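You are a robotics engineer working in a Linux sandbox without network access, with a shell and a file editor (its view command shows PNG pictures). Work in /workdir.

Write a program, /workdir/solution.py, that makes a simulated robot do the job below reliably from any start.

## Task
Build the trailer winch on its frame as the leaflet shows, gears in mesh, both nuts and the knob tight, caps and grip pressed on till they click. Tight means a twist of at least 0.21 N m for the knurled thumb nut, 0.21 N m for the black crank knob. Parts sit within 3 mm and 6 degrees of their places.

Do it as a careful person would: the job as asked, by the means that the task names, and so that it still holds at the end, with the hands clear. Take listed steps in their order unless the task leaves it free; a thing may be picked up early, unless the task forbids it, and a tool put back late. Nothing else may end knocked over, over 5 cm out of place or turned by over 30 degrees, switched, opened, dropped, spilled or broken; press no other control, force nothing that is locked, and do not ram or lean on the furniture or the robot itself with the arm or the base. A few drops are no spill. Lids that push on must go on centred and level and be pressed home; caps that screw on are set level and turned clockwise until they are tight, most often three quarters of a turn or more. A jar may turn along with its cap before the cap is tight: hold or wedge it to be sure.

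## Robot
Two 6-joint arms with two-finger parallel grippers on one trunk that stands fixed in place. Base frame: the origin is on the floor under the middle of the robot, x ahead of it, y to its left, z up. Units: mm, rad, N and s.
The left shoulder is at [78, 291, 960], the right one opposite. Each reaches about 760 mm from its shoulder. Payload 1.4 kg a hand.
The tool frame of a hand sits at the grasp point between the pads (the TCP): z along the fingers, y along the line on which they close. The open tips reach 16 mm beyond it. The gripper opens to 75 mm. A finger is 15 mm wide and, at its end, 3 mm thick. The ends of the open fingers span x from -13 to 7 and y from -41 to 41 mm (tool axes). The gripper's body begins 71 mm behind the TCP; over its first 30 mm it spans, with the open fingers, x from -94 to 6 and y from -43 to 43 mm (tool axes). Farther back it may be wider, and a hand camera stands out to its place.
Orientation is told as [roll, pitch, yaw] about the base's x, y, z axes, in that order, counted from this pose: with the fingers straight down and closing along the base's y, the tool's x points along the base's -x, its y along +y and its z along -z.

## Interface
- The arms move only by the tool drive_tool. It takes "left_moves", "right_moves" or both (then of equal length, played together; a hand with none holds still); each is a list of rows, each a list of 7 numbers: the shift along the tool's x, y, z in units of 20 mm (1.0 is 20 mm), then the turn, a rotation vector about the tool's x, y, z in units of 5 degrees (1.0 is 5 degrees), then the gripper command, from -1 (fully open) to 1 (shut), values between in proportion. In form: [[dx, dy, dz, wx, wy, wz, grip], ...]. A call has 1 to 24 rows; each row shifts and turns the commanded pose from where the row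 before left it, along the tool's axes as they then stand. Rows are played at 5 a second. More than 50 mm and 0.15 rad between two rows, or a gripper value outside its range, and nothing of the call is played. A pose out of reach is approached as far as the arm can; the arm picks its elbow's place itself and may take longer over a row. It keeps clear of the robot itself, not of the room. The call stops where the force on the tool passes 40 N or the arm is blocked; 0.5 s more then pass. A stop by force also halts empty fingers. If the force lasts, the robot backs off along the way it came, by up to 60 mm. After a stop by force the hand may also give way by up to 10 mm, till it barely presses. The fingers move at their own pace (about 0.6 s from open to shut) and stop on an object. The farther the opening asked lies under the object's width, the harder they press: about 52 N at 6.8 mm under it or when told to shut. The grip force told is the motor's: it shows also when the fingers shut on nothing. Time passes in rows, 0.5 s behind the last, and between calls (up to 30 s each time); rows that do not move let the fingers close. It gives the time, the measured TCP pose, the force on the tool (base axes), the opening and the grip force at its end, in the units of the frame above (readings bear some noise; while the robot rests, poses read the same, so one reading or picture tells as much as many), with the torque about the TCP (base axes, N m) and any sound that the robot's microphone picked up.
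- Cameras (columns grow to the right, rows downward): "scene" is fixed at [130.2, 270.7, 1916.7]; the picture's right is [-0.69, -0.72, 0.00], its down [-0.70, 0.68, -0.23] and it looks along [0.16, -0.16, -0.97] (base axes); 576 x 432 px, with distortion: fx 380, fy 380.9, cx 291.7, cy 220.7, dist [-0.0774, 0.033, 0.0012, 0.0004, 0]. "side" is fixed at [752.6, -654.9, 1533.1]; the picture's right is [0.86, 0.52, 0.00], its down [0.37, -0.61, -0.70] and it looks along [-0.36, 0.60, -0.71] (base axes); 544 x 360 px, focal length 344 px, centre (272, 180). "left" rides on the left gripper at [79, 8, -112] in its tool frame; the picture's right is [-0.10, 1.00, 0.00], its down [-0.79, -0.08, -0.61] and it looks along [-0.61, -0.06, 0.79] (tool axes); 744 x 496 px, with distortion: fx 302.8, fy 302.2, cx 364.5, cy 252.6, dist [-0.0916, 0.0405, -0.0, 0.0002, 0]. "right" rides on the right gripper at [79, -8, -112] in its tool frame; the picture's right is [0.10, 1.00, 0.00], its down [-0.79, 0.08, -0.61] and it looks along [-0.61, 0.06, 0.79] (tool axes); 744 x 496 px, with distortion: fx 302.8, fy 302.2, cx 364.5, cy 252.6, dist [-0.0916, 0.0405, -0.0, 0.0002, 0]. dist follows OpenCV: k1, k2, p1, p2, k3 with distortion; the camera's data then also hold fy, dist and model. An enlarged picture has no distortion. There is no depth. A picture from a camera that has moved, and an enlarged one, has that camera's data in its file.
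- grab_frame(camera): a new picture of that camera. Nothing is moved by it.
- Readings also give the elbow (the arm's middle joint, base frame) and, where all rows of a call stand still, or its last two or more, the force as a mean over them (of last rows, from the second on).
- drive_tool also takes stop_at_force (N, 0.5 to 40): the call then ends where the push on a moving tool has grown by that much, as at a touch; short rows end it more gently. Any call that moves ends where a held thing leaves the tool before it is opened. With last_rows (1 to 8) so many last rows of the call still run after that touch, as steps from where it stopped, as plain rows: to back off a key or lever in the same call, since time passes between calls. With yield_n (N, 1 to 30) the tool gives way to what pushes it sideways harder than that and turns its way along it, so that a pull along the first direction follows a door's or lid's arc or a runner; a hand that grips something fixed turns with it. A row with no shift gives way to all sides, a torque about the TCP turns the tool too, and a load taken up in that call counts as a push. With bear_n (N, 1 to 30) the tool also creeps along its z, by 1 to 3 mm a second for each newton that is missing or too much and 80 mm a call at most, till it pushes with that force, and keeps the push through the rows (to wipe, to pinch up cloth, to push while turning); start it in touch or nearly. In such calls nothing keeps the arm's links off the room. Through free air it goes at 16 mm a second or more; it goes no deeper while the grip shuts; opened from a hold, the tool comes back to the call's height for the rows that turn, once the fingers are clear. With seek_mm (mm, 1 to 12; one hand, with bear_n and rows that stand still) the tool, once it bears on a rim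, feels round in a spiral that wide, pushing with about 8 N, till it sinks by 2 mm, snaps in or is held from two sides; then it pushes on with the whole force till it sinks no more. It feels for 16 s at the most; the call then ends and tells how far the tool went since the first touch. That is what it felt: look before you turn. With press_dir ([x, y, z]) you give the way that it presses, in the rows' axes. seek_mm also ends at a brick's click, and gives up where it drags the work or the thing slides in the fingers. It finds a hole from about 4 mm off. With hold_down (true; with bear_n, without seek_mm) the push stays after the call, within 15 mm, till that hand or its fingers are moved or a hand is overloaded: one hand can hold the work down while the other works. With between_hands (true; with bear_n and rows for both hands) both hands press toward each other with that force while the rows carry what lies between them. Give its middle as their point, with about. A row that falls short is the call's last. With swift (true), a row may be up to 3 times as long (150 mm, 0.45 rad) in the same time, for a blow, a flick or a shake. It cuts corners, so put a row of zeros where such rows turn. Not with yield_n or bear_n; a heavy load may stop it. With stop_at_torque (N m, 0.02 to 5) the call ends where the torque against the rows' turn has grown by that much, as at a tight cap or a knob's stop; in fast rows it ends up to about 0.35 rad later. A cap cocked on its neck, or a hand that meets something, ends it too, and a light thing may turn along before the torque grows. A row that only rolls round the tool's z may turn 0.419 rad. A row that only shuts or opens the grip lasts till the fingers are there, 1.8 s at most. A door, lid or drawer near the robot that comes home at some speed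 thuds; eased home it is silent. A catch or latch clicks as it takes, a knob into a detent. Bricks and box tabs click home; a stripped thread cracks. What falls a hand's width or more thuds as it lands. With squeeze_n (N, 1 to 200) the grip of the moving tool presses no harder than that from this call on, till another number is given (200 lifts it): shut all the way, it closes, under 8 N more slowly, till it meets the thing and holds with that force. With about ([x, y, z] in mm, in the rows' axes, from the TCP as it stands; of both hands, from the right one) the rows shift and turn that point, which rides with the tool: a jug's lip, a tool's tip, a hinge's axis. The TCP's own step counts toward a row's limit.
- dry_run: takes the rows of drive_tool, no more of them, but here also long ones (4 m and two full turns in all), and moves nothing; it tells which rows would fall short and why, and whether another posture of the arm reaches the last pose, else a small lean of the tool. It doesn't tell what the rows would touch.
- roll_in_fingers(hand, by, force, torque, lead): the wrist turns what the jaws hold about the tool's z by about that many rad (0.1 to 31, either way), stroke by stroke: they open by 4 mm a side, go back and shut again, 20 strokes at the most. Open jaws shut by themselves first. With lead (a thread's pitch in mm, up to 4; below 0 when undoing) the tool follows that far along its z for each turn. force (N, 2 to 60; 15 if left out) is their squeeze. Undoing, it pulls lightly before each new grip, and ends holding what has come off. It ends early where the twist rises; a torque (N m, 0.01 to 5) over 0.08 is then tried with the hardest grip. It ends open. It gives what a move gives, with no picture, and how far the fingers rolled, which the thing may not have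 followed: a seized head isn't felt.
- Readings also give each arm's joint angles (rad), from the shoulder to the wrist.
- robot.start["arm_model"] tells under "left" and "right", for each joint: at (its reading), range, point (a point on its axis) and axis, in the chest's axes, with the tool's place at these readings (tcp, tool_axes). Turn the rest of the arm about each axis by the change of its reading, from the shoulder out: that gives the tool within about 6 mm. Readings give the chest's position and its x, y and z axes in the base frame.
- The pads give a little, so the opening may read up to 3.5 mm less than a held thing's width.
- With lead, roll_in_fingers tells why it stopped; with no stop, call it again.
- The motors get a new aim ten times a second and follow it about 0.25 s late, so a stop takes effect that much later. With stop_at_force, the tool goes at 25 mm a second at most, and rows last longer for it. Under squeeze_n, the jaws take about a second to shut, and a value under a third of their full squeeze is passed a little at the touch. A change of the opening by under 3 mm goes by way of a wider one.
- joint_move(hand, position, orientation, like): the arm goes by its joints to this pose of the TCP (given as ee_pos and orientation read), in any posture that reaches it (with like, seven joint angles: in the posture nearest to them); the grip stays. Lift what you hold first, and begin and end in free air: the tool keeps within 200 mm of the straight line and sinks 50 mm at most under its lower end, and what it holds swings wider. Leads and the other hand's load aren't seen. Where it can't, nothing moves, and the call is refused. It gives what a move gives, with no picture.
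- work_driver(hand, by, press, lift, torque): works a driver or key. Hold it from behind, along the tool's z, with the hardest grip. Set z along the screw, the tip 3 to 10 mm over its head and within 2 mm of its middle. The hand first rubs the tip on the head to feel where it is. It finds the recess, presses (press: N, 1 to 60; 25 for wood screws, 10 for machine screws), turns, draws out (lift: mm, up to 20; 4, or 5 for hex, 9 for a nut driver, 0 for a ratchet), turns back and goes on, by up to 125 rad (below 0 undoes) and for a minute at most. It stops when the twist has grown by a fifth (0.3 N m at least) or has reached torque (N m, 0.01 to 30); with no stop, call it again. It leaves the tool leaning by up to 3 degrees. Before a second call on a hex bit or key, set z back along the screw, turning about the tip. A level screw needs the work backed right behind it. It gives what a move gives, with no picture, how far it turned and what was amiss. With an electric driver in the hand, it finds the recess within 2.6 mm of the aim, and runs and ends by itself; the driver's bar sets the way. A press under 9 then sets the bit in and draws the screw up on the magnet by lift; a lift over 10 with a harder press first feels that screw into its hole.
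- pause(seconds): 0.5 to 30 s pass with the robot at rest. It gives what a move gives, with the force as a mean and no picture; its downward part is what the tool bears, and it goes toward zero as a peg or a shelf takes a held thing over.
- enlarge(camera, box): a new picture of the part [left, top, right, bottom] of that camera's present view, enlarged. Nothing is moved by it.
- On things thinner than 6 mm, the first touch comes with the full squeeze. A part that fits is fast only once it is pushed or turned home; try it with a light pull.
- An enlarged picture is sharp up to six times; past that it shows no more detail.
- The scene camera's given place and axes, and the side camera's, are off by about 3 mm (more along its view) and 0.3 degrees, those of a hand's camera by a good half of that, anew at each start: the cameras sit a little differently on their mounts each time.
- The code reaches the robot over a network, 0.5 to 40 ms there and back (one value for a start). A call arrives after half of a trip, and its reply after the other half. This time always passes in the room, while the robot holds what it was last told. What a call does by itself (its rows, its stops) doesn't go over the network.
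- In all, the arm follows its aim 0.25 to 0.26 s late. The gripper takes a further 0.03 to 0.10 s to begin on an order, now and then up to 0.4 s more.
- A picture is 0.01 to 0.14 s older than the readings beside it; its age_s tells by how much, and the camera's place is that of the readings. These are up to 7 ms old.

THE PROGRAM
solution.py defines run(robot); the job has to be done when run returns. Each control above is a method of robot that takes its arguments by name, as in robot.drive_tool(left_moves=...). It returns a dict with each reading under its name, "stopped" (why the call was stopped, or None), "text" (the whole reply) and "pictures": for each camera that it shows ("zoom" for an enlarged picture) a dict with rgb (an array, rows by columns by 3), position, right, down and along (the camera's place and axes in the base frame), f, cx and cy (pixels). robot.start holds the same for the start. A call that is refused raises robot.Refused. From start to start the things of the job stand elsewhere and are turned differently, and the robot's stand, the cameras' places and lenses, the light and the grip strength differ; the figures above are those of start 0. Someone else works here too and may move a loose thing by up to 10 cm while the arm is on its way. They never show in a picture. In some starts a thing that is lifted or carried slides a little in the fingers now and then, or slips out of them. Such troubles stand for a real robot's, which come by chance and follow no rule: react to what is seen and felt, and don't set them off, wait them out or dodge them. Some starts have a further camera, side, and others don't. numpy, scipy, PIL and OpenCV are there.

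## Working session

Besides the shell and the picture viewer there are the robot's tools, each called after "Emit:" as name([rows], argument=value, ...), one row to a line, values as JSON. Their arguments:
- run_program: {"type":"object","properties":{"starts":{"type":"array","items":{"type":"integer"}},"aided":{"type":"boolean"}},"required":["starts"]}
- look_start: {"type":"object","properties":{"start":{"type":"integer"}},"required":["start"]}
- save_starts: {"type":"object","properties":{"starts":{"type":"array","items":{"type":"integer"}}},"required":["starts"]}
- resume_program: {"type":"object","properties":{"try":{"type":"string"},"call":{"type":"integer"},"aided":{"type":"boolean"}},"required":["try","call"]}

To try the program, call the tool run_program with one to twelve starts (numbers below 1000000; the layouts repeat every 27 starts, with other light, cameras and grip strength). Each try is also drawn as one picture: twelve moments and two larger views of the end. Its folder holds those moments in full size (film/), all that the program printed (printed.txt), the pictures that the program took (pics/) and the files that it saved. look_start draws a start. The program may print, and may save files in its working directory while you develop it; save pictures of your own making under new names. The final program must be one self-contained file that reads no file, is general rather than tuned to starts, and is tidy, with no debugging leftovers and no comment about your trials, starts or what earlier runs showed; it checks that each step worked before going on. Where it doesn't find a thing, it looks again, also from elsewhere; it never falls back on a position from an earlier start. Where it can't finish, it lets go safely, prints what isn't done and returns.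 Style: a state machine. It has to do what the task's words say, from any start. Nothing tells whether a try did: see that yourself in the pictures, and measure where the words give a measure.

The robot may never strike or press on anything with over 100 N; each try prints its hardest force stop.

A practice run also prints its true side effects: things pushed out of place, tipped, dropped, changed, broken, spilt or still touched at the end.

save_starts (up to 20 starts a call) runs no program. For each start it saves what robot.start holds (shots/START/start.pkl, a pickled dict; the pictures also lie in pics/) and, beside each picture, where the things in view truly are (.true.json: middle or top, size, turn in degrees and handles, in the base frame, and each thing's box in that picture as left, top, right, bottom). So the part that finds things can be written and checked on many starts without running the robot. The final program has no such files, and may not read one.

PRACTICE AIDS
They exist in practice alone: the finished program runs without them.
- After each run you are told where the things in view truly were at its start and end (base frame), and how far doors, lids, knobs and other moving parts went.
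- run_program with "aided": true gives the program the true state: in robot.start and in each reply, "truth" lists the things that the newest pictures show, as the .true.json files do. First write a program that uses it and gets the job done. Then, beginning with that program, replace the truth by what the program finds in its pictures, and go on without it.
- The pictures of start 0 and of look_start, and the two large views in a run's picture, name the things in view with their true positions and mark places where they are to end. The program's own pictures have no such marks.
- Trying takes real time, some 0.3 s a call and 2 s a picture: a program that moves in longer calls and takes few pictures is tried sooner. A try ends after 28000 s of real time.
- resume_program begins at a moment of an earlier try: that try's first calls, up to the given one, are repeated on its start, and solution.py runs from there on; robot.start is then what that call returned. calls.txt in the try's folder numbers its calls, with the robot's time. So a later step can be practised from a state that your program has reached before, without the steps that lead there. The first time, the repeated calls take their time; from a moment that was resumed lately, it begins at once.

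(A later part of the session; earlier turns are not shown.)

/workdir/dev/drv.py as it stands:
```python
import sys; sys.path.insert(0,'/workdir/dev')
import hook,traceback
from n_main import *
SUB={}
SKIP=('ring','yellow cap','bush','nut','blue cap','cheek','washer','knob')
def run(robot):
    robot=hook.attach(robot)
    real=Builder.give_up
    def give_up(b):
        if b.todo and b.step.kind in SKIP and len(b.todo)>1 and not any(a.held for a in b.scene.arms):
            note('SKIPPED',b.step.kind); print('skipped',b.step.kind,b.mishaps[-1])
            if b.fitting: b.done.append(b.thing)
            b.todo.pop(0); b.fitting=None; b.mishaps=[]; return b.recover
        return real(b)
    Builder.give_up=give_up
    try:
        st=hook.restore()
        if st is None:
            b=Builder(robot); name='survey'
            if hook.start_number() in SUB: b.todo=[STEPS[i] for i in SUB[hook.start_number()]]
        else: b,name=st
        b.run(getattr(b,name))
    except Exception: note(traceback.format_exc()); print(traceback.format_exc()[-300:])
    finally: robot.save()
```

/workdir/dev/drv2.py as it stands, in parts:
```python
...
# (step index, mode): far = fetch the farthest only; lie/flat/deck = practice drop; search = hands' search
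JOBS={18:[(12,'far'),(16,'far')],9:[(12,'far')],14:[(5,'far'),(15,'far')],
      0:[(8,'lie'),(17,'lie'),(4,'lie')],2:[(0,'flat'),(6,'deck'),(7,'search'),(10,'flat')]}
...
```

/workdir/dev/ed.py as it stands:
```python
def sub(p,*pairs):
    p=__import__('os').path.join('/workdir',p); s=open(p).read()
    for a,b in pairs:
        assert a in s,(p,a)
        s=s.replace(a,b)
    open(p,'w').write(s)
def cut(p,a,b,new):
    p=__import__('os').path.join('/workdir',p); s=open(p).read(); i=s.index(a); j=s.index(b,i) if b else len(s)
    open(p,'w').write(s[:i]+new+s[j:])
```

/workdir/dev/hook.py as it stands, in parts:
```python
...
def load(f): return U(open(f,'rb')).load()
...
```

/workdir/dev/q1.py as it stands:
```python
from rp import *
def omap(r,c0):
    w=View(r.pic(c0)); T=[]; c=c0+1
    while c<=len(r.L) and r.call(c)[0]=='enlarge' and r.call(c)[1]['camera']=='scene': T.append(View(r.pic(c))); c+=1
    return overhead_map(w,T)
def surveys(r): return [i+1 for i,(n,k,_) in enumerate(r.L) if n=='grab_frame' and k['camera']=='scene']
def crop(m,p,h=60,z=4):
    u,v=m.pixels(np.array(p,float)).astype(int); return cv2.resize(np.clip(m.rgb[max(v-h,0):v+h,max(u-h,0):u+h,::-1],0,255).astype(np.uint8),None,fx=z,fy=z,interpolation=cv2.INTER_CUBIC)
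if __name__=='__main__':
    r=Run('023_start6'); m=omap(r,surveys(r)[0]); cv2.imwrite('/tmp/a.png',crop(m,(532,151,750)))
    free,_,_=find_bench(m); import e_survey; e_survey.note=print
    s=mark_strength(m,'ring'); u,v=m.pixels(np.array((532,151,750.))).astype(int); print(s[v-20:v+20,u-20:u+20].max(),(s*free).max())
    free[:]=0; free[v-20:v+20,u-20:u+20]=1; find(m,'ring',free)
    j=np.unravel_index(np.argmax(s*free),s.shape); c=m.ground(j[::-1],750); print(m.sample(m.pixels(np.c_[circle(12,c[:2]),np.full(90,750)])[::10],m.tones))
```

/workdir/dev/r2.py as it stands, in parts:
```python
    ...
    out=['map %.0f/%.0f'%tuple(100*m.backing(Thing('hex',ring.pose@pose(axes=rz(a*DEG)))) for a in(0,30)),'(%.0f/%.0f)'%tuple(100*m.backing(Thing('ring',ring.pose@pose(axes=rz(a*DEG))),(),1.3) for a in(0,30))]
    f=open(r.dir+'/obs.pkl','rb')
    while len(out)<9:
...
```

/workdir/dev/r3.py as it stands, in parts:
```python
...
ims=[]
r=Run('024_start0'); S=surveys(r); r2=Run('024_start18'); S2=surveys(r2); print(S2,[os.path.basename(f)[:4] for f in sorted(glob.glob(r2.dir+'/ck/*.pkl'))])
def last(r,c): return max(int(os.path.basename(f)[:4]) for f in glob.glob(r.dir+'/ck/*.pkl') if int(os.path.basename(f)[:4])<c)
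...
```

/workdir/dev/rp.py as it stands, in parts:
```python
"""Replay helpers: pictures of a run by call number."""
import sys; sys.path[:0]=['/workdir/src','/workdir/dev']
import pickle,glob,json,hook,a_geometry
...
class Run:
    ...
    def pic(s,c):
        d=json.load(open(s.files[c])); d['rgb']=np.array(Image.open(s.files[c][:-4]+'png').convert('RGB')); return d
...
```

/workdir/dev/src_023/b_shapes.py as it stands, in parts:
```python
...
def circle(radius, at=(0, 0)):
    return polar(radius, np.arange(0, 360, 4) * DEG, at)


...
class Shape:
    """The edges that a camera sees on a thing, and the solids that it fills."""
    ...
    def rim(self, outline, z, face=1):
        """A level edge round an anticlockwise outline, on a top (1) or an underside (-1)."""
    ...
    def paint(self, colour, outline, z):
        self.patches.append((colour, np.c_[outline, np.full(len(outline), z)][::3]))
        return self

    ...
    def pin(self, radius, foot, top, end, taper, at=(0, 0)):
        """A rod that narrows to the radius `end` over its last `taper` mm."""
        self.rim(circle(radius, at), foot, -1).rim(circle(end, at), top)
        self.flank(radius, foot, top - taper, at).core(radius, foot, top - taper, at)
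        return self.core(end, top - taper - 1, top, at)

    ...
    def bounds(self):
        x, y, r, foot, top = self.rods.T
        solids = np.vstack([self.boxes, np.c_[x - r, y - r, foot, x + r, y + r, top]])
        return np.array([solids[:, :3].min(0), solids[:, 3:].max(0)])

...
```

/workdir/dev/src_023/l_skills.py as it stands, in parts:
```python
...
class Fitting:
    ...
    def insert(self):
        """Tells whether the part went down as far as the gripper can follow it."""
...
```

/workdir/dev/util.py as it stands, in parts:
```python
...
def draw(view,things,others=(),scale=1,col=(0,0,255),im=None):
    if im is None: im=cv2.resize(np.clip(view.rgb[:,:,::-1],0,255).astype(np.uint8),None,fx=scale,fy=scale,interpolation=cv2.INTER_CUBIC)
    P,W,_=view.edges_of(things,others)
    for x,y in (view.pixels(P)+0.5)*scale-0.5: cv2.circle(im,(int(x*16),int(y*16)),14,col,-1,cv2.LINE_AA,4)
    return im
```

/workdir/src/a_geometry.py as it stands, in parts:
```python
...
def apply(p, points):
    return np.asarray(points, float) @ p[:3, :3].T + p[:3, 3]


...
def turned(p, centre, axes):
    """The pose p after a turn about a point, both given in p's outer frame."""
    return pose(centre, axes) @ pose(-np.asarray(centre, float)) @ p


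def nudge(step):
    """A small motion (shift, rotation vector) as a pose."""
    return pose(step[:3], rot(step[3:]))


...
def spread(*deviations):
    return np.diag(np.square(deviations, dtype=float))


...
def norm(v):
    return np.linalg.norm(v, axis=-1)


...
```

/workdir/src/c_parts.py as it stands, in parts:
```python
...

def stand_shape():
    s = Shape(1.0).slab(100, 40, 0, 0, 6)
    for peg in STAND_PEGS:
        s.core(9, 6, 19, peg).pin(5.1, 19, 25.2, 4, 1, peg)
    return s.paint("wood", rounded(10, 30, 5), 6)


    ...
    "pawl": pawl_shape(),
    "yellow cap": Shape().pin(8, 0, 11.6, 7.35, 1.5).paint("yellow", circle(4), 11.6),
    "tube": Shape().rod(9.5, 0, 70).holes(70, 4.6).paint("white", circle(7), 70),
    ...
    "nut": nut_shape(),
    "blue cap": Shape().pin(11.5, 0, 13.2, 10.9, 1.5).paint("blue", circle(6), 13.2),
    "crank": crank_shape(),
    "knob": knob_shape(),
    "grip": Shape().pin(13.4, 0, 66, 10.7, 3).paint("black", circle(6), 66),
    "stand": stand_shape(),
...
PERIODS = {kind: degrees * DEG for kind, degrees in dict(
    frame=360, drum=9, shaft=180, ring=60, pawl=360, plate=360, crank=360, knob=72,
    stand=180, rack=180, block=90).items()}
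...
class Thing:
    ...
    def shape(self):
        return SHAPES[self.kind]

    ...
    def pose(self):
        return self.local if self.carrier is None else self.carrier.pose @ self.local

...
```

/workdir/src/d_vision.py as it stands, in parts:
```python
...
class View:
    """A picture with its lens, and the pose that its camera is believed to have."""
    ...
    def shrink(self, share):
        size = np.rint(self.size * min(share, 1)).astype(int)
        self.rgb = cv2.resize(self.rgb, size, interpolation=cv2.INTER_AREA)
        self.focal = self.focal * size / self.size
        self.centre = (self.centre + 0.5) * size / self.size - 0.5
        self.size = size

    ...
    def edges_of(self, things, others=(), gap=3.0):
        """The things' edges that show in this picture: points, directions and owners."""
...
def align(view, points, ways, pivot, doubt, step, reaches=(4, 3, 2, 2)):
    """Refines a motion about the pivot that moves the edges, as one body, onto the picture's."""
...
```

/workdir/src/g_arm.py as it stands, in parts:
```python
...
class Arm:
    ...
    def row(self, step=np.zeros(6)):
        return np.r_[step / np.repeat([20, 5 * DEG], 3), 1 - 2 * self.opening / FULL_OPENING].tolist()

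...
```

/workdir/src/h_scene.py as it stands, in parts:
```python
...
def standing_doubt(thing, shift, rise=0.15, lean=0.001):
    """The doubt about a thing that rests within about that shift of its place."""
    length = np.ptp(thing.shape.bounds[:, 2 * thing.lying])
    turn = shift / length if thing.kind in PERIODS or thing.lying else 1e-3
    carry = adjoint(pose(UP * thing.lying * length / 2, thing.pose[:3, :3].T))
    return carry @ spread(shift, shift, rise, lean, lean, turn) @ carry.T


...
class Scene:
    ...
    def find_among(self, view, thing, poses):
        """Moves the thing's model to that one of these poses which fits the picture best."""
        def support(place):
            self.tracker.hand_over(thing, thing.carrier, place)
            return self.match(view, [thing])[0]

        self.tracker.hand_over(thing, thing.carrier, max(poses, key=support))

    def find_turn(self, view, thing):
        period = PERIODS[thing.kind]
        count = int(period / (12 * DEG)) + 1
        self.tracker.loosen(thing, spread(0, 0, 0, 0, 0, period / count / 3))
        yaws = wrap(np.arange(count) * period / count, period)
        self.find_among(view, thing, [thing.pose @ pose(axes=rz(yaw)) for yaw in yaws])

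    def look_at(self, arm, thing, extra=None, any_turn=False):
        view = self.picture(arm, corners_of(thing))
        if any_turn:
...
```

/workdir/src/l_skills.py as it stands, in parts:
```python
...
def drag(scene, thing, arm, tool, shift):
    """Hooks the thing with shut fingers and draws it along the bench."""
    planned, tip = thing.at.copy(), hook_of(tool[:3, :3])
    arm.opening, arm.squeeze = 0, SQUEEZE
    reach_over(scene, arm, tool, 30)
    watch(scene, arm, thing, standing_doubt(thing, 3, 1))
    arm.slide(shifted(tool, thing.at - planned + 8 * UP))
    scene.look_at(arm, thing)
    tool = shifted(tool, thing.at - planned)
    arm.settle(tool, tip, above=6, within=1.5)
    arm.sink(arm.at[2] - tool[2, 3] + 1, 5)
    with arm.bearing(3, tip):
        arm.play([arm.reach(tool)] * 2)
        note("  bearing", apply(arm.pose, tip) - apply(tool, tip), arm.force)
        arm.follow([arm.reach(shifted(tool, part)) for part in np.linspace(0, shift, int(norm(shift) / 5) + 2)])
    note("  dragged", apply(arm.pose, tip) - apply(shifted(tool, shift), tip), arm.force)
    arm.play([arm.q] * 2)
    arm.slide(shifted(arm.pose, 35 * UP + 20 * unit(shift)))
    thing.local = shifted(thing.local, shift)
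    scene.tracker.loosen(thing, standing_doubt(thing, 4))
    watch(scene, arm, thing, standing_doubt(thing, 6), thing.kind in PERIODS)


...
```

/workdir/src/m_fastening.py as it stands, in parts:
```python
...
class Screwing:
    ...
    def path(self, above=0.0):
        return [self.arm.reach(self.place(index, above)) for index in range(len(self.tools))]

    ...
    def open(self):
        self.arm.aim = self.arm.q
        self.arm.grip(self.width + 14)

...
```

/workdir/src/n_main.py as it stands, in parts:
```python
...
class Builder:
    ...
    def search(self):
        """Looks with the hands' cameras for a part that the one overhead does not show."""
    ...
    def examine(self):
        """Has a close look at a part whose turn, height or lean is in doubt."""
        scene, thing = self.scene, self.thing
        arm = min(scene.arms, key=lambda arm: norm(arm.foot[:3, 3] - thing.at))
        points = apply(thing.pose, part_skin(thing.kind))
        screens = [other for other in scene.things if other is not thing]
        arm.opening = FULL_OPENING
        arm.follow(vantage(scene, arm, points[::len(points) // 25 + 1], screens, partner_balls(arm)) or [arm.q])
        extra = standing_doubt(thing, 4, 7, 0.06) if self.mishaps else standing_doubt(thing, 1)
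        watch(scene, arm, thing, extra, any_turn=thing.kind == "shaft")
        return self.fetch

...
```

```bash
cd /workdir; cat > /tmp/e3.py <<'EOF'
import sys; sys.path.insert(0,'/workdir/dev')
from ed import *
sub('src/c_parts.py',('''Shape().pin(13.4, 0, 66, 10.7, 3).paint("black", circle(6), 66),''','''Shape().pin(13.4, 0, 66, 10.7, 3).rim(circle(5.3), 0, -1).paint("black", circle(6), 66),'''),
('''Shape().pin(8, 0, 11.6, 7.35, 1.5).paint(''','''Shape().pin(8, 0, 11.6, 7.35, 1.5).rim(circle(4.2), 0, -1).paint('''),
('''Shape().pin(11.5, 0, 13.2, 10.9, 1.5).paint(''','''Shape().pin(11.5, 0, 13.2, 10.9, 1.5).rim(circle(6.2), 0, -1).paint('''))
sub('src/h_scene.py',('''    def find_turn(self, view, thing):
        period = PERIODS[thing.kind]
''','''    def find_turn(self, view, thing):
        """Finds how the thing is turned about its axis and, if it has fallen over, which end is which."""
        if thing.lying:
            middle = apply(thing.pose, thing.shape.bounds.mean(0))
            self.find_among(view, thing, [thing.pose, turned(thing.pose, middle, rz(np.pi))])
        if thing.kind not in PERIODS:
            return
        period = PERIODS[thing.kind]
'''))
sub('src/l_skills.py',('standing_doubt(thing, 6), thing.kind in PERIODS)','standing_doubt(thing, 6), any_turn=True)'))
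sub('src/n_main.py',('any_turn=thing.kind == "shaft")','any_turn=thing.kind == "shaft" or thing.lying)'))
EOF
python3 /tmp/e3.py; cd dev; cat rp.py; cat > r5.py <<'EOF'
from rp import *
from util import draw
r=Run('024_start0'); ims=[]
O=[]; f=open(r.dir+'/obs.pkl','rb')
while 1:
    try: O.append(pickle.load(f))
    except EOFError: break
for c,cam,T,S in O:
    if c in(189,193,196,202) and T[0][0]=='grip':
        v=View(r.pic(c)); v.camera=cam; S=[Thing(*s) for s in S]; p=T[0][1]; row=[]
        v.shrink(4.5*norm(p[:3,3]-cam[:3,3])/v.focal[0])
        for P in(p,p@pose((0,0,66),rx(np.pi))):
            t=Thing('grip',P); pts,w,_=v.edges_of([t],S); piv=P@pose((0,0,33)); d=spread(2,2,2,.02,.02,.001)
            F=align(v,pts,w,piv,d,search(v,pts,w,piv,d)); print(c,round(F.support,2),F.step); t.local=piv@nudge(F.step)@inv(piv)@P
            row.append(cv2.resize(draw(v,[t],S),(390,260)))
        ims.append(np.vstack(row))
cv2.imwrite('/workdir/view/r5a.png',np.hstack(ims[:3]))
EOF
python3 r5.py
```

```text
"""Replay helpers: pictures of a run by call number."""
import sys; sys.path[:0]=['/workdir/src','/workdir/dev']
import pickle,glob,json,hook,a_geometry
a_geometry.note=lambda *a:None; a_geometry.show=lambda *a:None
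from n_main import *
from PIL import Image
class Run:
    def __init__(s,name,first=0):
        s.dir='/workdir/runs/'+name; s.L=pickle.load(open(s.dir+'/log.pkl','rb')); s.first=first
        J=sorted((f for f in glob.glob(s.dir+'/pics/*.json') if 'true' not in f and '/000_' not in f),key=lambda f:int(f.split('/')[-1].split('_')[0]))
        s.files=dict(zip([i+1+first for i,(n,k,r) in enumerate(s.L) if n in('enlarge','grab_frame')],J))
    def call(s,c): return s.L[c-1-s.first]
    def pic(s,c):
        d=json.load(open(s.files[c])); d['rgb']=np.array(Image.open(s.files[c][:-4]+'png').convert('RGB')); return d
    def state(s,c): return hook.load(s.dir+'/ck/%04d.pkl'%c)[0]
    def view(s,scene,c):
        arm=scene.arms[s.call(c)[1]['camera']=='right']; v=View(s.pic(c)); arm.observe(v.camera@inv(arm.mount)); v.eye,v.mount=arm.eye,arm.mount
        for k in range(c,s.first,-1):
            if 'left_ee_pos' in s.call(k)[2]: arm.width=s.call(k)[2][arm.hand+'_grip_width']; arm.partner.read(s.call(k)[2]); break
        v.screens=[t for t in scene.screens() if t.kind!='palm' or norm(t.at-arm.at)>1]; return arm,scene.aimed(v)
189 0.4 [ 0.14 -0.29 -0.07  0.    0.01 -0.  ]
189 0.43 [-1.05 -2.55 -0.2   0.03 -0.02 -0.  ]
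193 0.28 [ 0.52 -0.02 -0.16  0.01  0.01  0.  ]
193 0.26 [-0.85 -0.21  0.73  0.01  0.   -0.  ]
196 0.36 [-0.37  0.15  1.52  0.01  0.01 -0.  ]
196 0.3 [-0.49 -0.19  2.25  0.01 -0.01 -0.  ]
202 0.35 [-0.74  0.09  0.94 -0.   -0.01 -0.  ]
202 0.32 [-0.62 -0.06  2.1   0.   -0.01 -0.  ]
```

View /workdir/view/r5a.png

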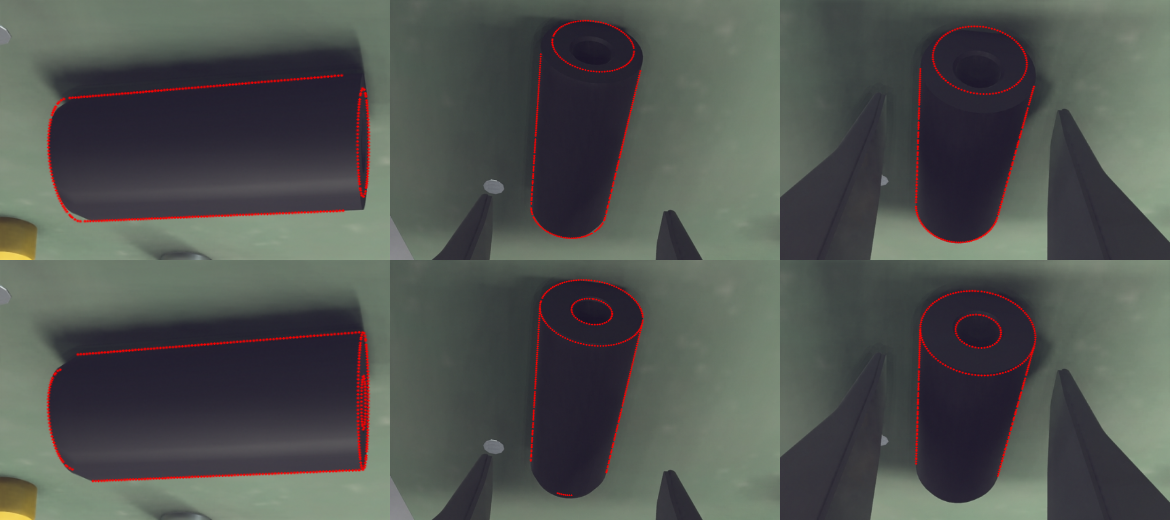

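```bash
cd /workdir/dev; cat > r6.py <<'EOF'
from q1 import *
r=Run('024_start0'); ims=[]
O=[]; f=open(r.dir+'/obs.pkl','rb')
while 1:
    try: O.append(pickle.load(f))
    except EOFError: break
for top,taper,hole in((66,3,1),(66,4,1),(66,4,0),(65,4,0),(66,5,0)):
  s=Shape().pin(13.4,0,top,10.7,taper).rim(circle(13.4),top-taper,-1)
  if hole: s.rim(circle(5.5),0,-1)
  SHAPES['grip']=s; print(top,taper,hole,end=': ')
  for c,cam,T,S in O:
    if c in(150,153,159,189,193,196,202) and T[0][0]=='grip':
        v=View(r.pic(c)); v.camera=cam; S=[Thing(*s) for s in S]; p=T[0][1]; row=[]
        v.shrink(4.5*norm(p[:3,3]-cam[:3,3])/v.focal[0])
        for P in(p,p@pose((0,0,66),rx(np.pi))):
            t=Thing('grip',P); pts,w,_=v.edges_of([t],S); piv=P@pose((0,0,33)); d=spread(2,2,2,.02,.02,.001)
            F=align(v,pts,w,piv,d,search(v,pts,w,piv,d)); row.append('%.2f(%.0f)'%(F.support,F.support*len(pts)))
        print(c,*row,end=' | ')
  print()
EOF
python3 r6.py
```

```text
66 3 1: 150 0.45(166) 0.40(159) | 153 0.44(158) 0.38(153) | 159 0.46(130) 0.40(124) | 189 0.35(120) 0.38(150) | 193 0.25(90) 0.29(113) | 196 0.33(109) 0.36(130) | 202 0.30(80) 0.40(117) | 
66 4 1: 150 0.45(165) 0.41(174) | 153 0.44(158) 0.36(147) | 159 0.46(130) 0.37(116) | 189 0.35(120) 0.38(151) | 193 0.25(88) 0.30(121) | 196 0.30(100) 0.35(129) | 202 0.29(75) 0.40(117) | 
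66 4 0: 150 0.45(165) 0.47(174) | 153 0.44(158) 0.40(147) | 159 0.46(130) 0.42(116) | 189 0.35(120) 0.41(146) | 193 0.25(88) 0.33(119) | 196 0.30(100) 0.40(127) | 202 0.29(75) 0.46(114) | 
65 4 0: 150 0.43(159) 0.46(171) | 153 0.42(147) 0.39(141) | 159 0.40(114) 0.42(114) | 189 0.38(126) 0.39(136) | 193 0.24(85) 0.31(112) | 196 0.31(102) 0.39(121) | 202 0.30(77) 0.45(110) | 
66 5 0: 150 0.44(163) 0.44(166) | 153 0.44(156) 0.38(139) | 159 0.46(130) 0.40(109) | 189 0.35(118) 0.41(143) | 193 0.24(85) 0.33(120) | 196 0.31(100) 0.38(125) | 202 0.28(74) 0.43(111) | 
```

```bash
cd /workdir; cat > /tmp/e3.py <<'EOF'
import sys; sys.path.insert(0,'/workdir/dev')
from ed import *
sub('src/c_parts.py',('''Shape().pin(13.4, 0, 66, 10.7, 3).rim(circle(5.3), 0, -1).paint("black", circle(6), 66),''','''cap_shape(13.4, 5.5, 66, 10.7, 4, "black").rim(circle(13.4), 62, -1),'''),
('''Shape().pin(8, 0, 11.6, 7.35, 1.5).rim(circle(4.2), 0, -1).paint("yellow", circle(4), 11.6)''','''cap_shape(8, 4.2, 11.6, 7.35, 1.5, "yellow")'''),
('''Shape().pin(11.5, 0, 13.2, 10.9, 1.5).rim(circle(6.2), 0, -1).paint("blue", circle(6), 13.2)''','''cap_shape(11.5, 6.2, 13.2, 10.9, 1.5, "blue")'''),
('''def stand_shape():''','''def cap_shape(radius, bore, top, end, taper, colour):
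    s = Shape().pin(radius, 0, top, end, taper).rim(circle(bore), 0, -1)
    return s.paint(colour, circle(radius / 2), top)


def stand_shape():'''))
sub('dev/drv2.py',('''JOBS={18:[(12,'far'),(16,'far')],9:[(12,'far')],14:[(5,'far'),(15,'far')],''','''JOBS={18:[(12,'far'),(16,'far')],9:[(12,'far')],14:[(5,'far')],4:[(6,'far')],'''),('CAP=800','CAP=500'))
EOF
python3 /tmp/e3.py; cp dev/drv2.py solution.py
```

```text
(no output)
```

Emit:
run_program(starts=[18,9,14,4], aided=true)

```text
start 18: the program ran to its end; ended at 253 s after 146 calls; force stops 0; side effects: none; picture: runs/025_start18/film.png
truly, at the start (base frame, mm): nylon thrust washer middle [404.0, 343.0, 760.0], turned -108.0 degrees; nylon thrust washer middle [387.0, 289.0, 760.0], turned -108.0 degrees; geared strap drum middle [600.0, 296.0, 765.0], turned -100.0 degrees; drum cheek middle [511.0, 635.0, 746.0], turned 51.0 degrees; pinion shaft middle [470.0, -75.0, 809.0], turned -101.0 degrees; ratchet ring middle [419.0, 192.0, 745.0], turned -48.0 degrees; red pawl middle [537.0, -192.0, 745.0], turned 112.0 degrees; spacer tube middle [631.0, -144.0, 775.0], turned 126.0 degrees; spacer tube middle [390.0, -104.0, 775.0], turned 1.0 degrees; upper side plate middle [485.0, 415.0, 756.0], turned -90.0 degrees; bronze bush middle [374.0, 600.0, 746.0], turned -92.0 degrees; winch crank middle [785.0, -110.0, 765.0], turned 156.0 degrees; knurled thumb nut middle [386.0, -331.0, 747.0], turned -3.0 degrees; knurled thumb nut middle [641.0, -40.0, 747.0], turned -36.0 degrees; black crank knob middle [765.0, -232.0, 748.0], turned -37.0 degrees; yellow pawl cap middle [591.0, -177.0, 746.0], turned -123.0 degrees
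truly, at the end (base frame, mm): nylon thrust washer middle [404.0, 343.0, 760.0], turned -108.0 degrees; nylon thrust washer middle [387.0, 289.0, 760.0], turned -108.0 degrees; geared strap drum middle [600.0, 296.0, 765.0], turned -100.0 degrees; drum cheek middle [511.0, 635.0, 746.0], turned 51.0 degrees; pinion shaft middle [470.0, -75.0, 809.0], turned -101.0 degrees; ratchet ring middle [419.0, 192.0, 745.0], turned -48.0 degrees; red pawl middle [537.0, -192.0, 745.0], turned 112.0 degrees; spacer tube middle [631.0, -144.0, 775.0], turned 126.0 degrees; spacer tube middle [390.0, -104.0, 775.0], turned 1.0 degrees; upper side plate middle [485.0, 415.0, 756.0], turned -90.0 degrees; bronze bush middle [374.0, 600.0, 746.0], turned -92.0 degrees; winch crank middle [785.0, -110.0, 765.0], turned 156.0 degrees; knurled thumb nut middle [386.0, -331.0, 747.0], turned -3.0 degrees; knurled thumb nut middle [379.0, 77.0, 747.0], turned 13.0 degrees; black crank knob middle [667.0, -275.0, 748.0], turned -38.0 degrees; yellow pawl cap middle [591.0, -177.0, 746.0], turned -123.0 degrees
The winch is built.

start 9: the program ran to its end; ended at 183 s after 105 calls; force stops 0; side effects: none; picture: runs/025_start9/film.png
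truly, at the start (base frame, mm): nylon thrust washer middle [344.0, 407.0, 760.0], turned -73.0 degrees; nylon thrust washer middle [361.0, 354.0, 760.0], turned -73.0 degrees; geared strap drum middle [579.0, 381.0, 765.0], turned -82.0 degrees; drum cheek middle [586.0, 603.0, 746.0], turned 56.0 degrees; pinion shaft middle [525.0, -62.0, 809.0], turned -91.0 degrees; ratchet ring middle [334.0, 530.0, 745.0], turned 18.0 degrees; red pawl middle [345.0, -174.0, 745.0], turned -3.0 degrees; spacer tube middle [375.0, 90.0, 775.0], turned -173.0 degrees; spacer tube middle [381.0, 15.0, 775.0], turned -168.0 degrees; upper side plate middle [459.0, 448.0, 756.0], turned -88.0 degrees; bronze bush middle [611.0, 504.0, 746.0], turned 138.0 degrees; winch crank middle [611.0, 16.0, 765.0], turned -93.0 degrees; knurled thumb nut middle [352.0, 160.0, 747.0], turned 46.0 degrees; knurled thumb nut middle [714.0, -58.0, 747.0], turned -146.0 degrees; black crank knob middle [675.0, -136.0, 748.0], turned -97.0 degrees; yellow pawl cap middle [520.0, -288.0, 746.0], turned 54.0 degrees
truly, at the end (base frame, mm): nylon thrust washer middle [344.0, 407.0, 760.0], turned -73.0 degrees; nylon thrust washer middle [361.0, 354.0, 760.0], turned -73.0 degrees; geared strap drum middle [579.0, 381.0, 765.0], turned -82.0 degrees; drum cheek middle [586.0, 603.0, 746.0], turned 56.0 degrees; pinion shaft middle [525.0, -62.0, 809.0], turned -91.0 degrees; ratchet ring middle [334.0, 530.0, 745.0], turned 18.0 degrees; red pawl middle [345.0, -174.0, 745.0], turned -3.0 degrees; spacer tube middle [375.0, 90.0, 775.0], turned -173.0 degrees; spacer tube middle [381.0, 15.0, 775.0], turned -168.0 degrees; upper side plate middle [459.0, 448.0, 756.0], turned -88.0 degrees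; bronze bush middle [611.0, 504.0, 746.0], turned 138.0 degrees; winch crank middle [611.0, 16.0, 765.0], turned -93.0 degrees; knurled thumb nut middle [352.0, 160.0, 747.0], turned 46.0 degrees; knurled thumb nut middle [331.0, 244.0, 747.0], turned -118.0 degrees; black crank knob middle [675.0, -136.0, 748.0], turned -97.0 degrees; yellow pawl cap middle [520.0, -288.0, 746.0], turned 54.0 degrees
The winch is built.

start 14: the program ran to its end; ended at 136 s after 79 calls; force stops 0; side effects: none; picture: runs/025_start14/film.png
truly, at the start (base frame, mm): nylon thrust washer middle [388.0, 433.0, 760.0], turned -100.0 degrees; nylon thrust washer middle [379.0, 378.0, 760.0], turned -100.0 degrees; geared strap drum middle [619.0, 370.0, 765.0], turned -162.0 degrees; drum cheek middle [605.0, 619.0, 746.0], turned 122.0 degrees; pinion shaft middle [602.0, -65.0, 809.0], turned -58.0 degrees; ratchet ring middle [727.0, 489.0, 745.0], turned -158.0 degrees; red pawl middle [413.0, -64.0, 745.0], turned -41.0 degrees; spacer tube middle [678.0, -250.0, 775.0], turned 125.0 degrees; spacer tube middle [456.0, -190.0, 775.0], turned -4.0 degrees; upper side plate middle [478.0, 409.0, 756.0], turned -91.0 degrees; bronze bush middle [366.0, 236.0, 746.0], turned -93.0 degrees; winch crank middle [644.0, 126.0, 765.0], turned -122.0 degrees; knurled thumb nut middle [557.0, -189.0, 747.0], turned -41.0 degrees; knurled thumb nut middle [563.0, -132.0, 747.0], turned 76.0 degrees; black crank knob middle [538.0, -388.0, 748.0], turned -162.0 degrees; yellow pawl cap middle [482.0, -130.0, 746.0], turned -39.0 degrees
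truly, at the end (base frame, mm): nylon thrust washer middle [388.0, 433.0, 760.0], turned -100.0 degrees; nylon thrust washer middle [379.0, 378.0, 760.0], turned -100.0 degrees; geared strap drum middle [619.0, 370.0, 765.0], turned -162.0 degrees; drum cheek middle [605.0, 619.0, 746.0], turned 122.0 degrees; pinion shaft middle [602.0, -65.0, 809.0], turned -58.0 degrees; ratchet ring middle [654.0, 463.0, 745.0], turned -157.0 degrees; red pawl middle [413.0, -64.0, 745.0], turned -41.0 degrees; spacer tube middle [678.0, -250.0, 775.0], turned 125.0 degrees; spacer tube middle [456.0, -190.0, 775.0], turned -4.0 degrees; upper side plate middle [478.0, 409.0, 756.0], turned -91.0 degrees; bronze bush middle [366.0, 236.0, 746.0], turned -93.0 degrees; winch crank middle [644.0, 126.0, 765.0], turned -122.0 degrees; knurled thumb nut middle [557.0, -189.0, 747.0], turned -41.0 degrees; knurled thumb nut middle [563.0, -132.0, 747.0], turned 76.0 degrees; black crank knob middle [538.0, -388.0, 748.0], turned -162.0 degrees; yellow pawl cap middle [482.0, -130.0, 746.0], turned -39.0 degrees
The winch is built.

start 4: the program ran to its end; ended at 133 s after 78 calls; force stops 0; side effects: none; picture: runs/025_start4/film.png
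truly, at the start (base frame, mm): nylon thrust washer middle [344.0, 438.0, 760.0], turned -85.0 degrees; nylon thrust washer middle [348.0, 382.0, 760.0], turned -85.0 degrees; geared strap drum middle [593.0, 175.0, 765.0], turned 100.0 degrees; drum cheek middle [538.0, 420.0, 746.0], turned -92.0 degrees; pinion shaft middle [606.0, -44.0, 809.0], turned -127.0 degrees; ratchet ring middle [350.0, 312.0, 745.0], turned -64.0 degrees; red pawl middle [713.0, -199.0, 745.0], turned -38.0 degrees; spacer tube middle [357.0, 33.0, 775.0], turned -83.0 degrees; spacer tube middle [594.0, -146.0, 775.0], turned 78.0 degrees; upper side plate middle [441.0, 490.0, 756.0], turned -88.0 degrees; bronze bush middle [331.0, 518.0, 746.0], turned -2.0 degrees; winch crank middle [336.0, 179.0, 765.0], turned 103.0 degrees; knurled thumb nut middle [355.0, -92.0, 747.0], turned 44.0 degrees; knurled thumb nut middle [460.0, -255.0, 747.0], turned -10.0 degrees; black crank knob middle [435.0, -71.0, 748.0], turned -75.0 degrees; yellow pawl cap middle [642.0, -312.0, 746.0], turned 176.0 degrees
truly, at the end (base frame, mm): nylon thrust washer middle [344.0, 438.0, 760.0], turned -85.0 degrees; nylon thrust washer middle [348.0, 382.0, 760.0], turned -85.0 degrees; geared strap drum middle [593.0, 175.0, 765.0], turned 100.0 degrees; drum cheek middle [538.0, 420.0, 746.0], turned -92.0 degrees; pinion shaft middle [606.0, -44.0, 809.0], turned -127.0 degrees; ratchet ring middle [350.0, 312.0, 745.0], turned -64.0 degrees; red pawl middle [623.0, -244.0, 745.0], turned -41.0 degrees; spacer tube middle [357.0, 33.0, 775.0], turned -83.0 degrees; spacer tube middle [594.0, -146.0, 775.0], turned 78.0 degrees; upper side plate middle [441.0, 490.0, 756.0], turned -88.0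 degrees; bronze bush middle [331.0, 518.0, 746.0], turned -2.0 degrees; winch crank middle [336.0, 179.0, 765.0], turned 103.0 degrees; knurled thumb nut middle [355.0, -92.0, 747.0], turned 44.0 degrees; knurled thumb nut middle [460.0, -255.0, 747.0], turned -10.0 degrees; black crank knob middle [435.0, -71.0, 748.0], turned -75.0 degrees; yellow pawl cap middle [642.0, -312.0, 746.0], turned 176.0 degrees
The winch is built.
```

```bash
cd /workdir; for d in runs/025_*; do echo $d; grep -E "CHECKPOINT|MISHAP|drag|bearing|HELD|REPLY|->" $d/notes.txt | cut -c1-170 | head -50; done
```

```text
runs/025_start14
[0 0] CHECKPOINT survey ring
[15 8] CHECKPOINT calibrate ring
[38 65] CHECKPOINT choose ring
[38 65] CHECKPOINT fetch ring
[38 65]   -> left tilt 52 cost 5.7 True heading 7 15 [729.49 502.86 740.02] [525.14  89.41 775.03]
[38 65]   drag 3.6857603530713043 ('left', array([ 0.29,  1.31,  1.01, -0.14,  0.25, -1.81]), np.float64(52.999999999999986), array([-76.56, -23.2 ,   0.  ]))
[38 65] CHECKPOINT draw_near ring
[48 85]   bearing [-1.14  0.02 -0.9 ] [ 0.3 -0.3  2.7]
[49 89]   dragged [1.72 0.1  0.29] [3.7 0.4 1.3]
[53 93] CHECKPOINT fetch ring
[53 93]   -> left tilt 40 cost 0.7 True heading 38 -15 [656.54 477.24 740.01] [525.12  89.38 775.03]
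[67 115] CHECKPOINT fit ring
[67 115] HELD OK
[77 125] CHECKPOINT tick_off ring
[77 125] CHECKPOINT finish 
runs/025_start18
[0 0] CHECKPOINT survey nut
[16 9] CHECKPOINT calibrate nut
[39 73] CHECKPOINT choose nut
[39 73] CHECKPOINT fetch nut
[39 73]   -> left tilt 20 cost inf True heading -1 -90 [637.44 -38.61 740.  ] [518.68 217.28 838.05]
[39 73]   drag 5.611560809035095 ('left', array([-0.51,  1.35,  0.77,  0.32,  0.17, -1.76]), np.float64(42.0), array([-21.57,  12.65,   0.  ]))
[39 73] CHECKPOINT draw_near nut
[48 95]   bearing [-2.59 -0.58 -2.09] [ 1.7 -1.1  2.3]
[49 98]   dragged [ 3.55 -1.02 -0.86] [ 3.6 -1.7  1. ]
[53 101] CHECKPOINT fetch nut
[53 101]   -> right tilt 40 cost 3.5 False heading -1 45 [618.55 -25.4  740.04] [380.  80. 740.]
[67 126] CHECKPOINT pass_on nut
[79 143] CHECKPOINT fetch nut
[79 143]   -> left tilt 10 cost 0.2 True heading -30 -15 [378.58  78.29 740.  ] [518.64 217.29 838.03]
[94 171] CHECKPOINT fit nut
[94 171] HELD OK
[104 181] CHECKPOINT tick_off nut
[104 181] CHECKPOINT choose knob
[104 181] CHECKPOINT fetch knob
[104 181]   -> left tilt 20 cost inf True heading 35 -90 [ 762.1  -230.78  740.  ] [518.15  79.66 869.  ]
[104 181]   drag 3.0822052614157465 ('right', array([ 0.06,  1.43,  0.87, -0.19,  0.37, -1.73]), np.float64(61.999999999999986), array([-90.16, -43.26,   0.  ]))
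[104 181] CHECKPOINT draw_near knob
[115 200]   bearing [-3.86  1.08 -5.62] [-1.   0.1  3.8]
[116 205]   dragged [-2.05  3.13 -3.92] [2.4 0.4 1.1]
[120 209] CHECKPOINT fetch knob
[120 209]   -> right tilt 40 cost 1.2 True heading 4 30 [ 663.45 -273.01  740.01] [518.1   79.68 869.01]
[133 230] CHECKPOINT fit knob
[133 230] HELD OK
[143 240] CHECKPOINT tick_off knob
[143 240] CHECKPOINT finish 
runs/025_start4
[0 0] CHECKPOINT survey pawl
[17 8] CHECKPOINT calibrate pawl
[40 69] CHECKPOINT choose pawl
[40 69] CHECKPOINT fetch pawl
[40 69]   -> left tilt 20 cost inf True heading -38 -88 [ 726.63 -199.94  740.  ] [453.38  95.27 776.03]
[40 69]   drag 2.3797462479504308 ('right', array([ 0.13,  1.16,  1.23, -0.14,  0.3 , -1.78]), np.float64(48.0), array([-87.85, -47.77,   0.  ]))
[40 69] CHECKPOINT draw_near pawl
[49 84]   bearing [-1.17  0.84 -2.7 ] [1.1 0.8 3.1]
[50 89]   dragged [ 0.21  2.71 -0.46] [1.7 1.7 2.5]
[54 92] CHECKPOINT fetch pawl
[54 92]   -> right tilt 35 cost 1.0 True heading 48 2 [ 638.76 -244.78  739.99] [453.32  95.31 776.04]
[67 114] CHECKPOINT fit pawl
[67 114] HELD OK
[75 122] CHECKPOINT tick_off pawl
[75 122] CHECKPOINT finish 
runs/025_start9
[0 0] CHECKPOINT survey nut
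[15 8] CHECKPOINT calibrate nut
[38 71] CHECKPOINT choose nut
[38 71] CHECKPOINT fetch nut
[38 71]   -> left tilt 20 cost inf True heading -0 -90 [716.24 -59.82 739.97] [472.63 263.49 838.03]
[38 71]   drag 4.266600939449085 ('right', array([ 0.33,  1.4 ,  0.88, -0.09, -0.21,  1.73]), np.float64(58.000000000000014), array([-56.34, -20.62,   0.  ]))
[38 71] CHECKPOINT draw_near nut
[48 89]   bearing [-3.41  0.06 -3.92] [-2.  -0.4  3.8]
[49 93]   dragged [ 2.03 -0.31 -1.16] [3.2 0.8 0.7]
[53 96] CHECKPOINT fetch nut
[53 96]   -> right tilt 49 cost 3.3 False heading 30 60 [666.52 -79.16 739.98] [340. 240. 740.]
[67 122] CHECKPOINT pass_on nut
[78 138] CHECKPOINT fetch nut
[78 138]   -> left tilt 0 cost 0.1 True heading -15 0 [339.88 240.   740.  ] [472.57 263.46 838.08]
[92 160] CHECKPOINT fit nut
[92 160] HELD OK
[102 170] CHECKPOINT tick_off nut
[102 170] CHECKPOINT finish 
```

```bash
cd /workdir; ls -d runs/023*; sed -i 's/b.fitting=None; b.mishaps=\[\]; return/b.fitting=None; b.mishaps=[]; b.tried=[]; return/' dev/drv.py; cp dev/drv.py solution.py; cp -r src dev/src_026; cat dev/n.sh dev/w.sh dev/ins.py
```

```text
runs/023_start0
runs/023_start1
runs/023_start14
runs/023_start18
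runs/023_start19
runs/023_start25
runs/023_start3
runs/023_start4
runs/023_start6
runs/023_start9
#!/bin/bash
# brief notes of a run dir
grep -v "fit \[\|TRUTH\|settle\|route\|find \|plan \|vantage\|CHECKPOINT choose\|CHECKPOINT tick\|CHECKPOINT surv\|CHECKPOINT calib\|missing \[\]\|fingers \|take err\|  off \|  sink \|make way" /workdir/runs/$1/notes.txt | cut -c1-${2:-150} | sed 's/np.True_/T/g; s/np.False_/F/g; s/  */ /g; s/CHECKPOINT/CK/'
#!/bin/bash
# w.sh DIR from to [width] [exclude-regex]
awk -v a=$2 -v b=$3 '{n=substr($1,2)+0; if(n>=a&&n<=b) print}' /workdir/runs/$1/notes.txt | grep -vE "${5:-settle|  sink}" | sed -E 's/ +/ /g; s/\[ /[/g' | cut -c1-${4:-150}
import sys,re,glob,collections
R=collections.defaultdict(list)
for d in sorted(glob.glob(f'/workdir/runs/{sys.argv[1]}_start*')):
    k=None
    for l in open(d+'/notes.txt'):
        m=re.search(r'CHECKPOINT (\w+) (.*)',l)
        if m and m[1] in('fit','reseat'): k=m[2].strip(); R[k].append('| '+d.split('start')[1]+':')
        m=re.search(r'(lined up|sunk|nudged|lowered|wiggled|CHECK .*\]) +\[([^\]]*)\] \[',l)
        if m and k:
            v=[float(x) for x in m[2].split()]
            if m[1]!='lined up': R[k].append('%s%.0f'%(m[1][0],v[2])+('(%.0f)'%(v[0]**2+v[1]**2)**.5 if v[0]**2+v[1]**2>6 else ''))
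            else: R[k].append('^')
        m=re.search(r'push (\d+) (\d)',l)
        if m and m[2]!='0': R[k].append('click'+m[1])
for k,v in R.items(): print(k,' '.join(v))
```

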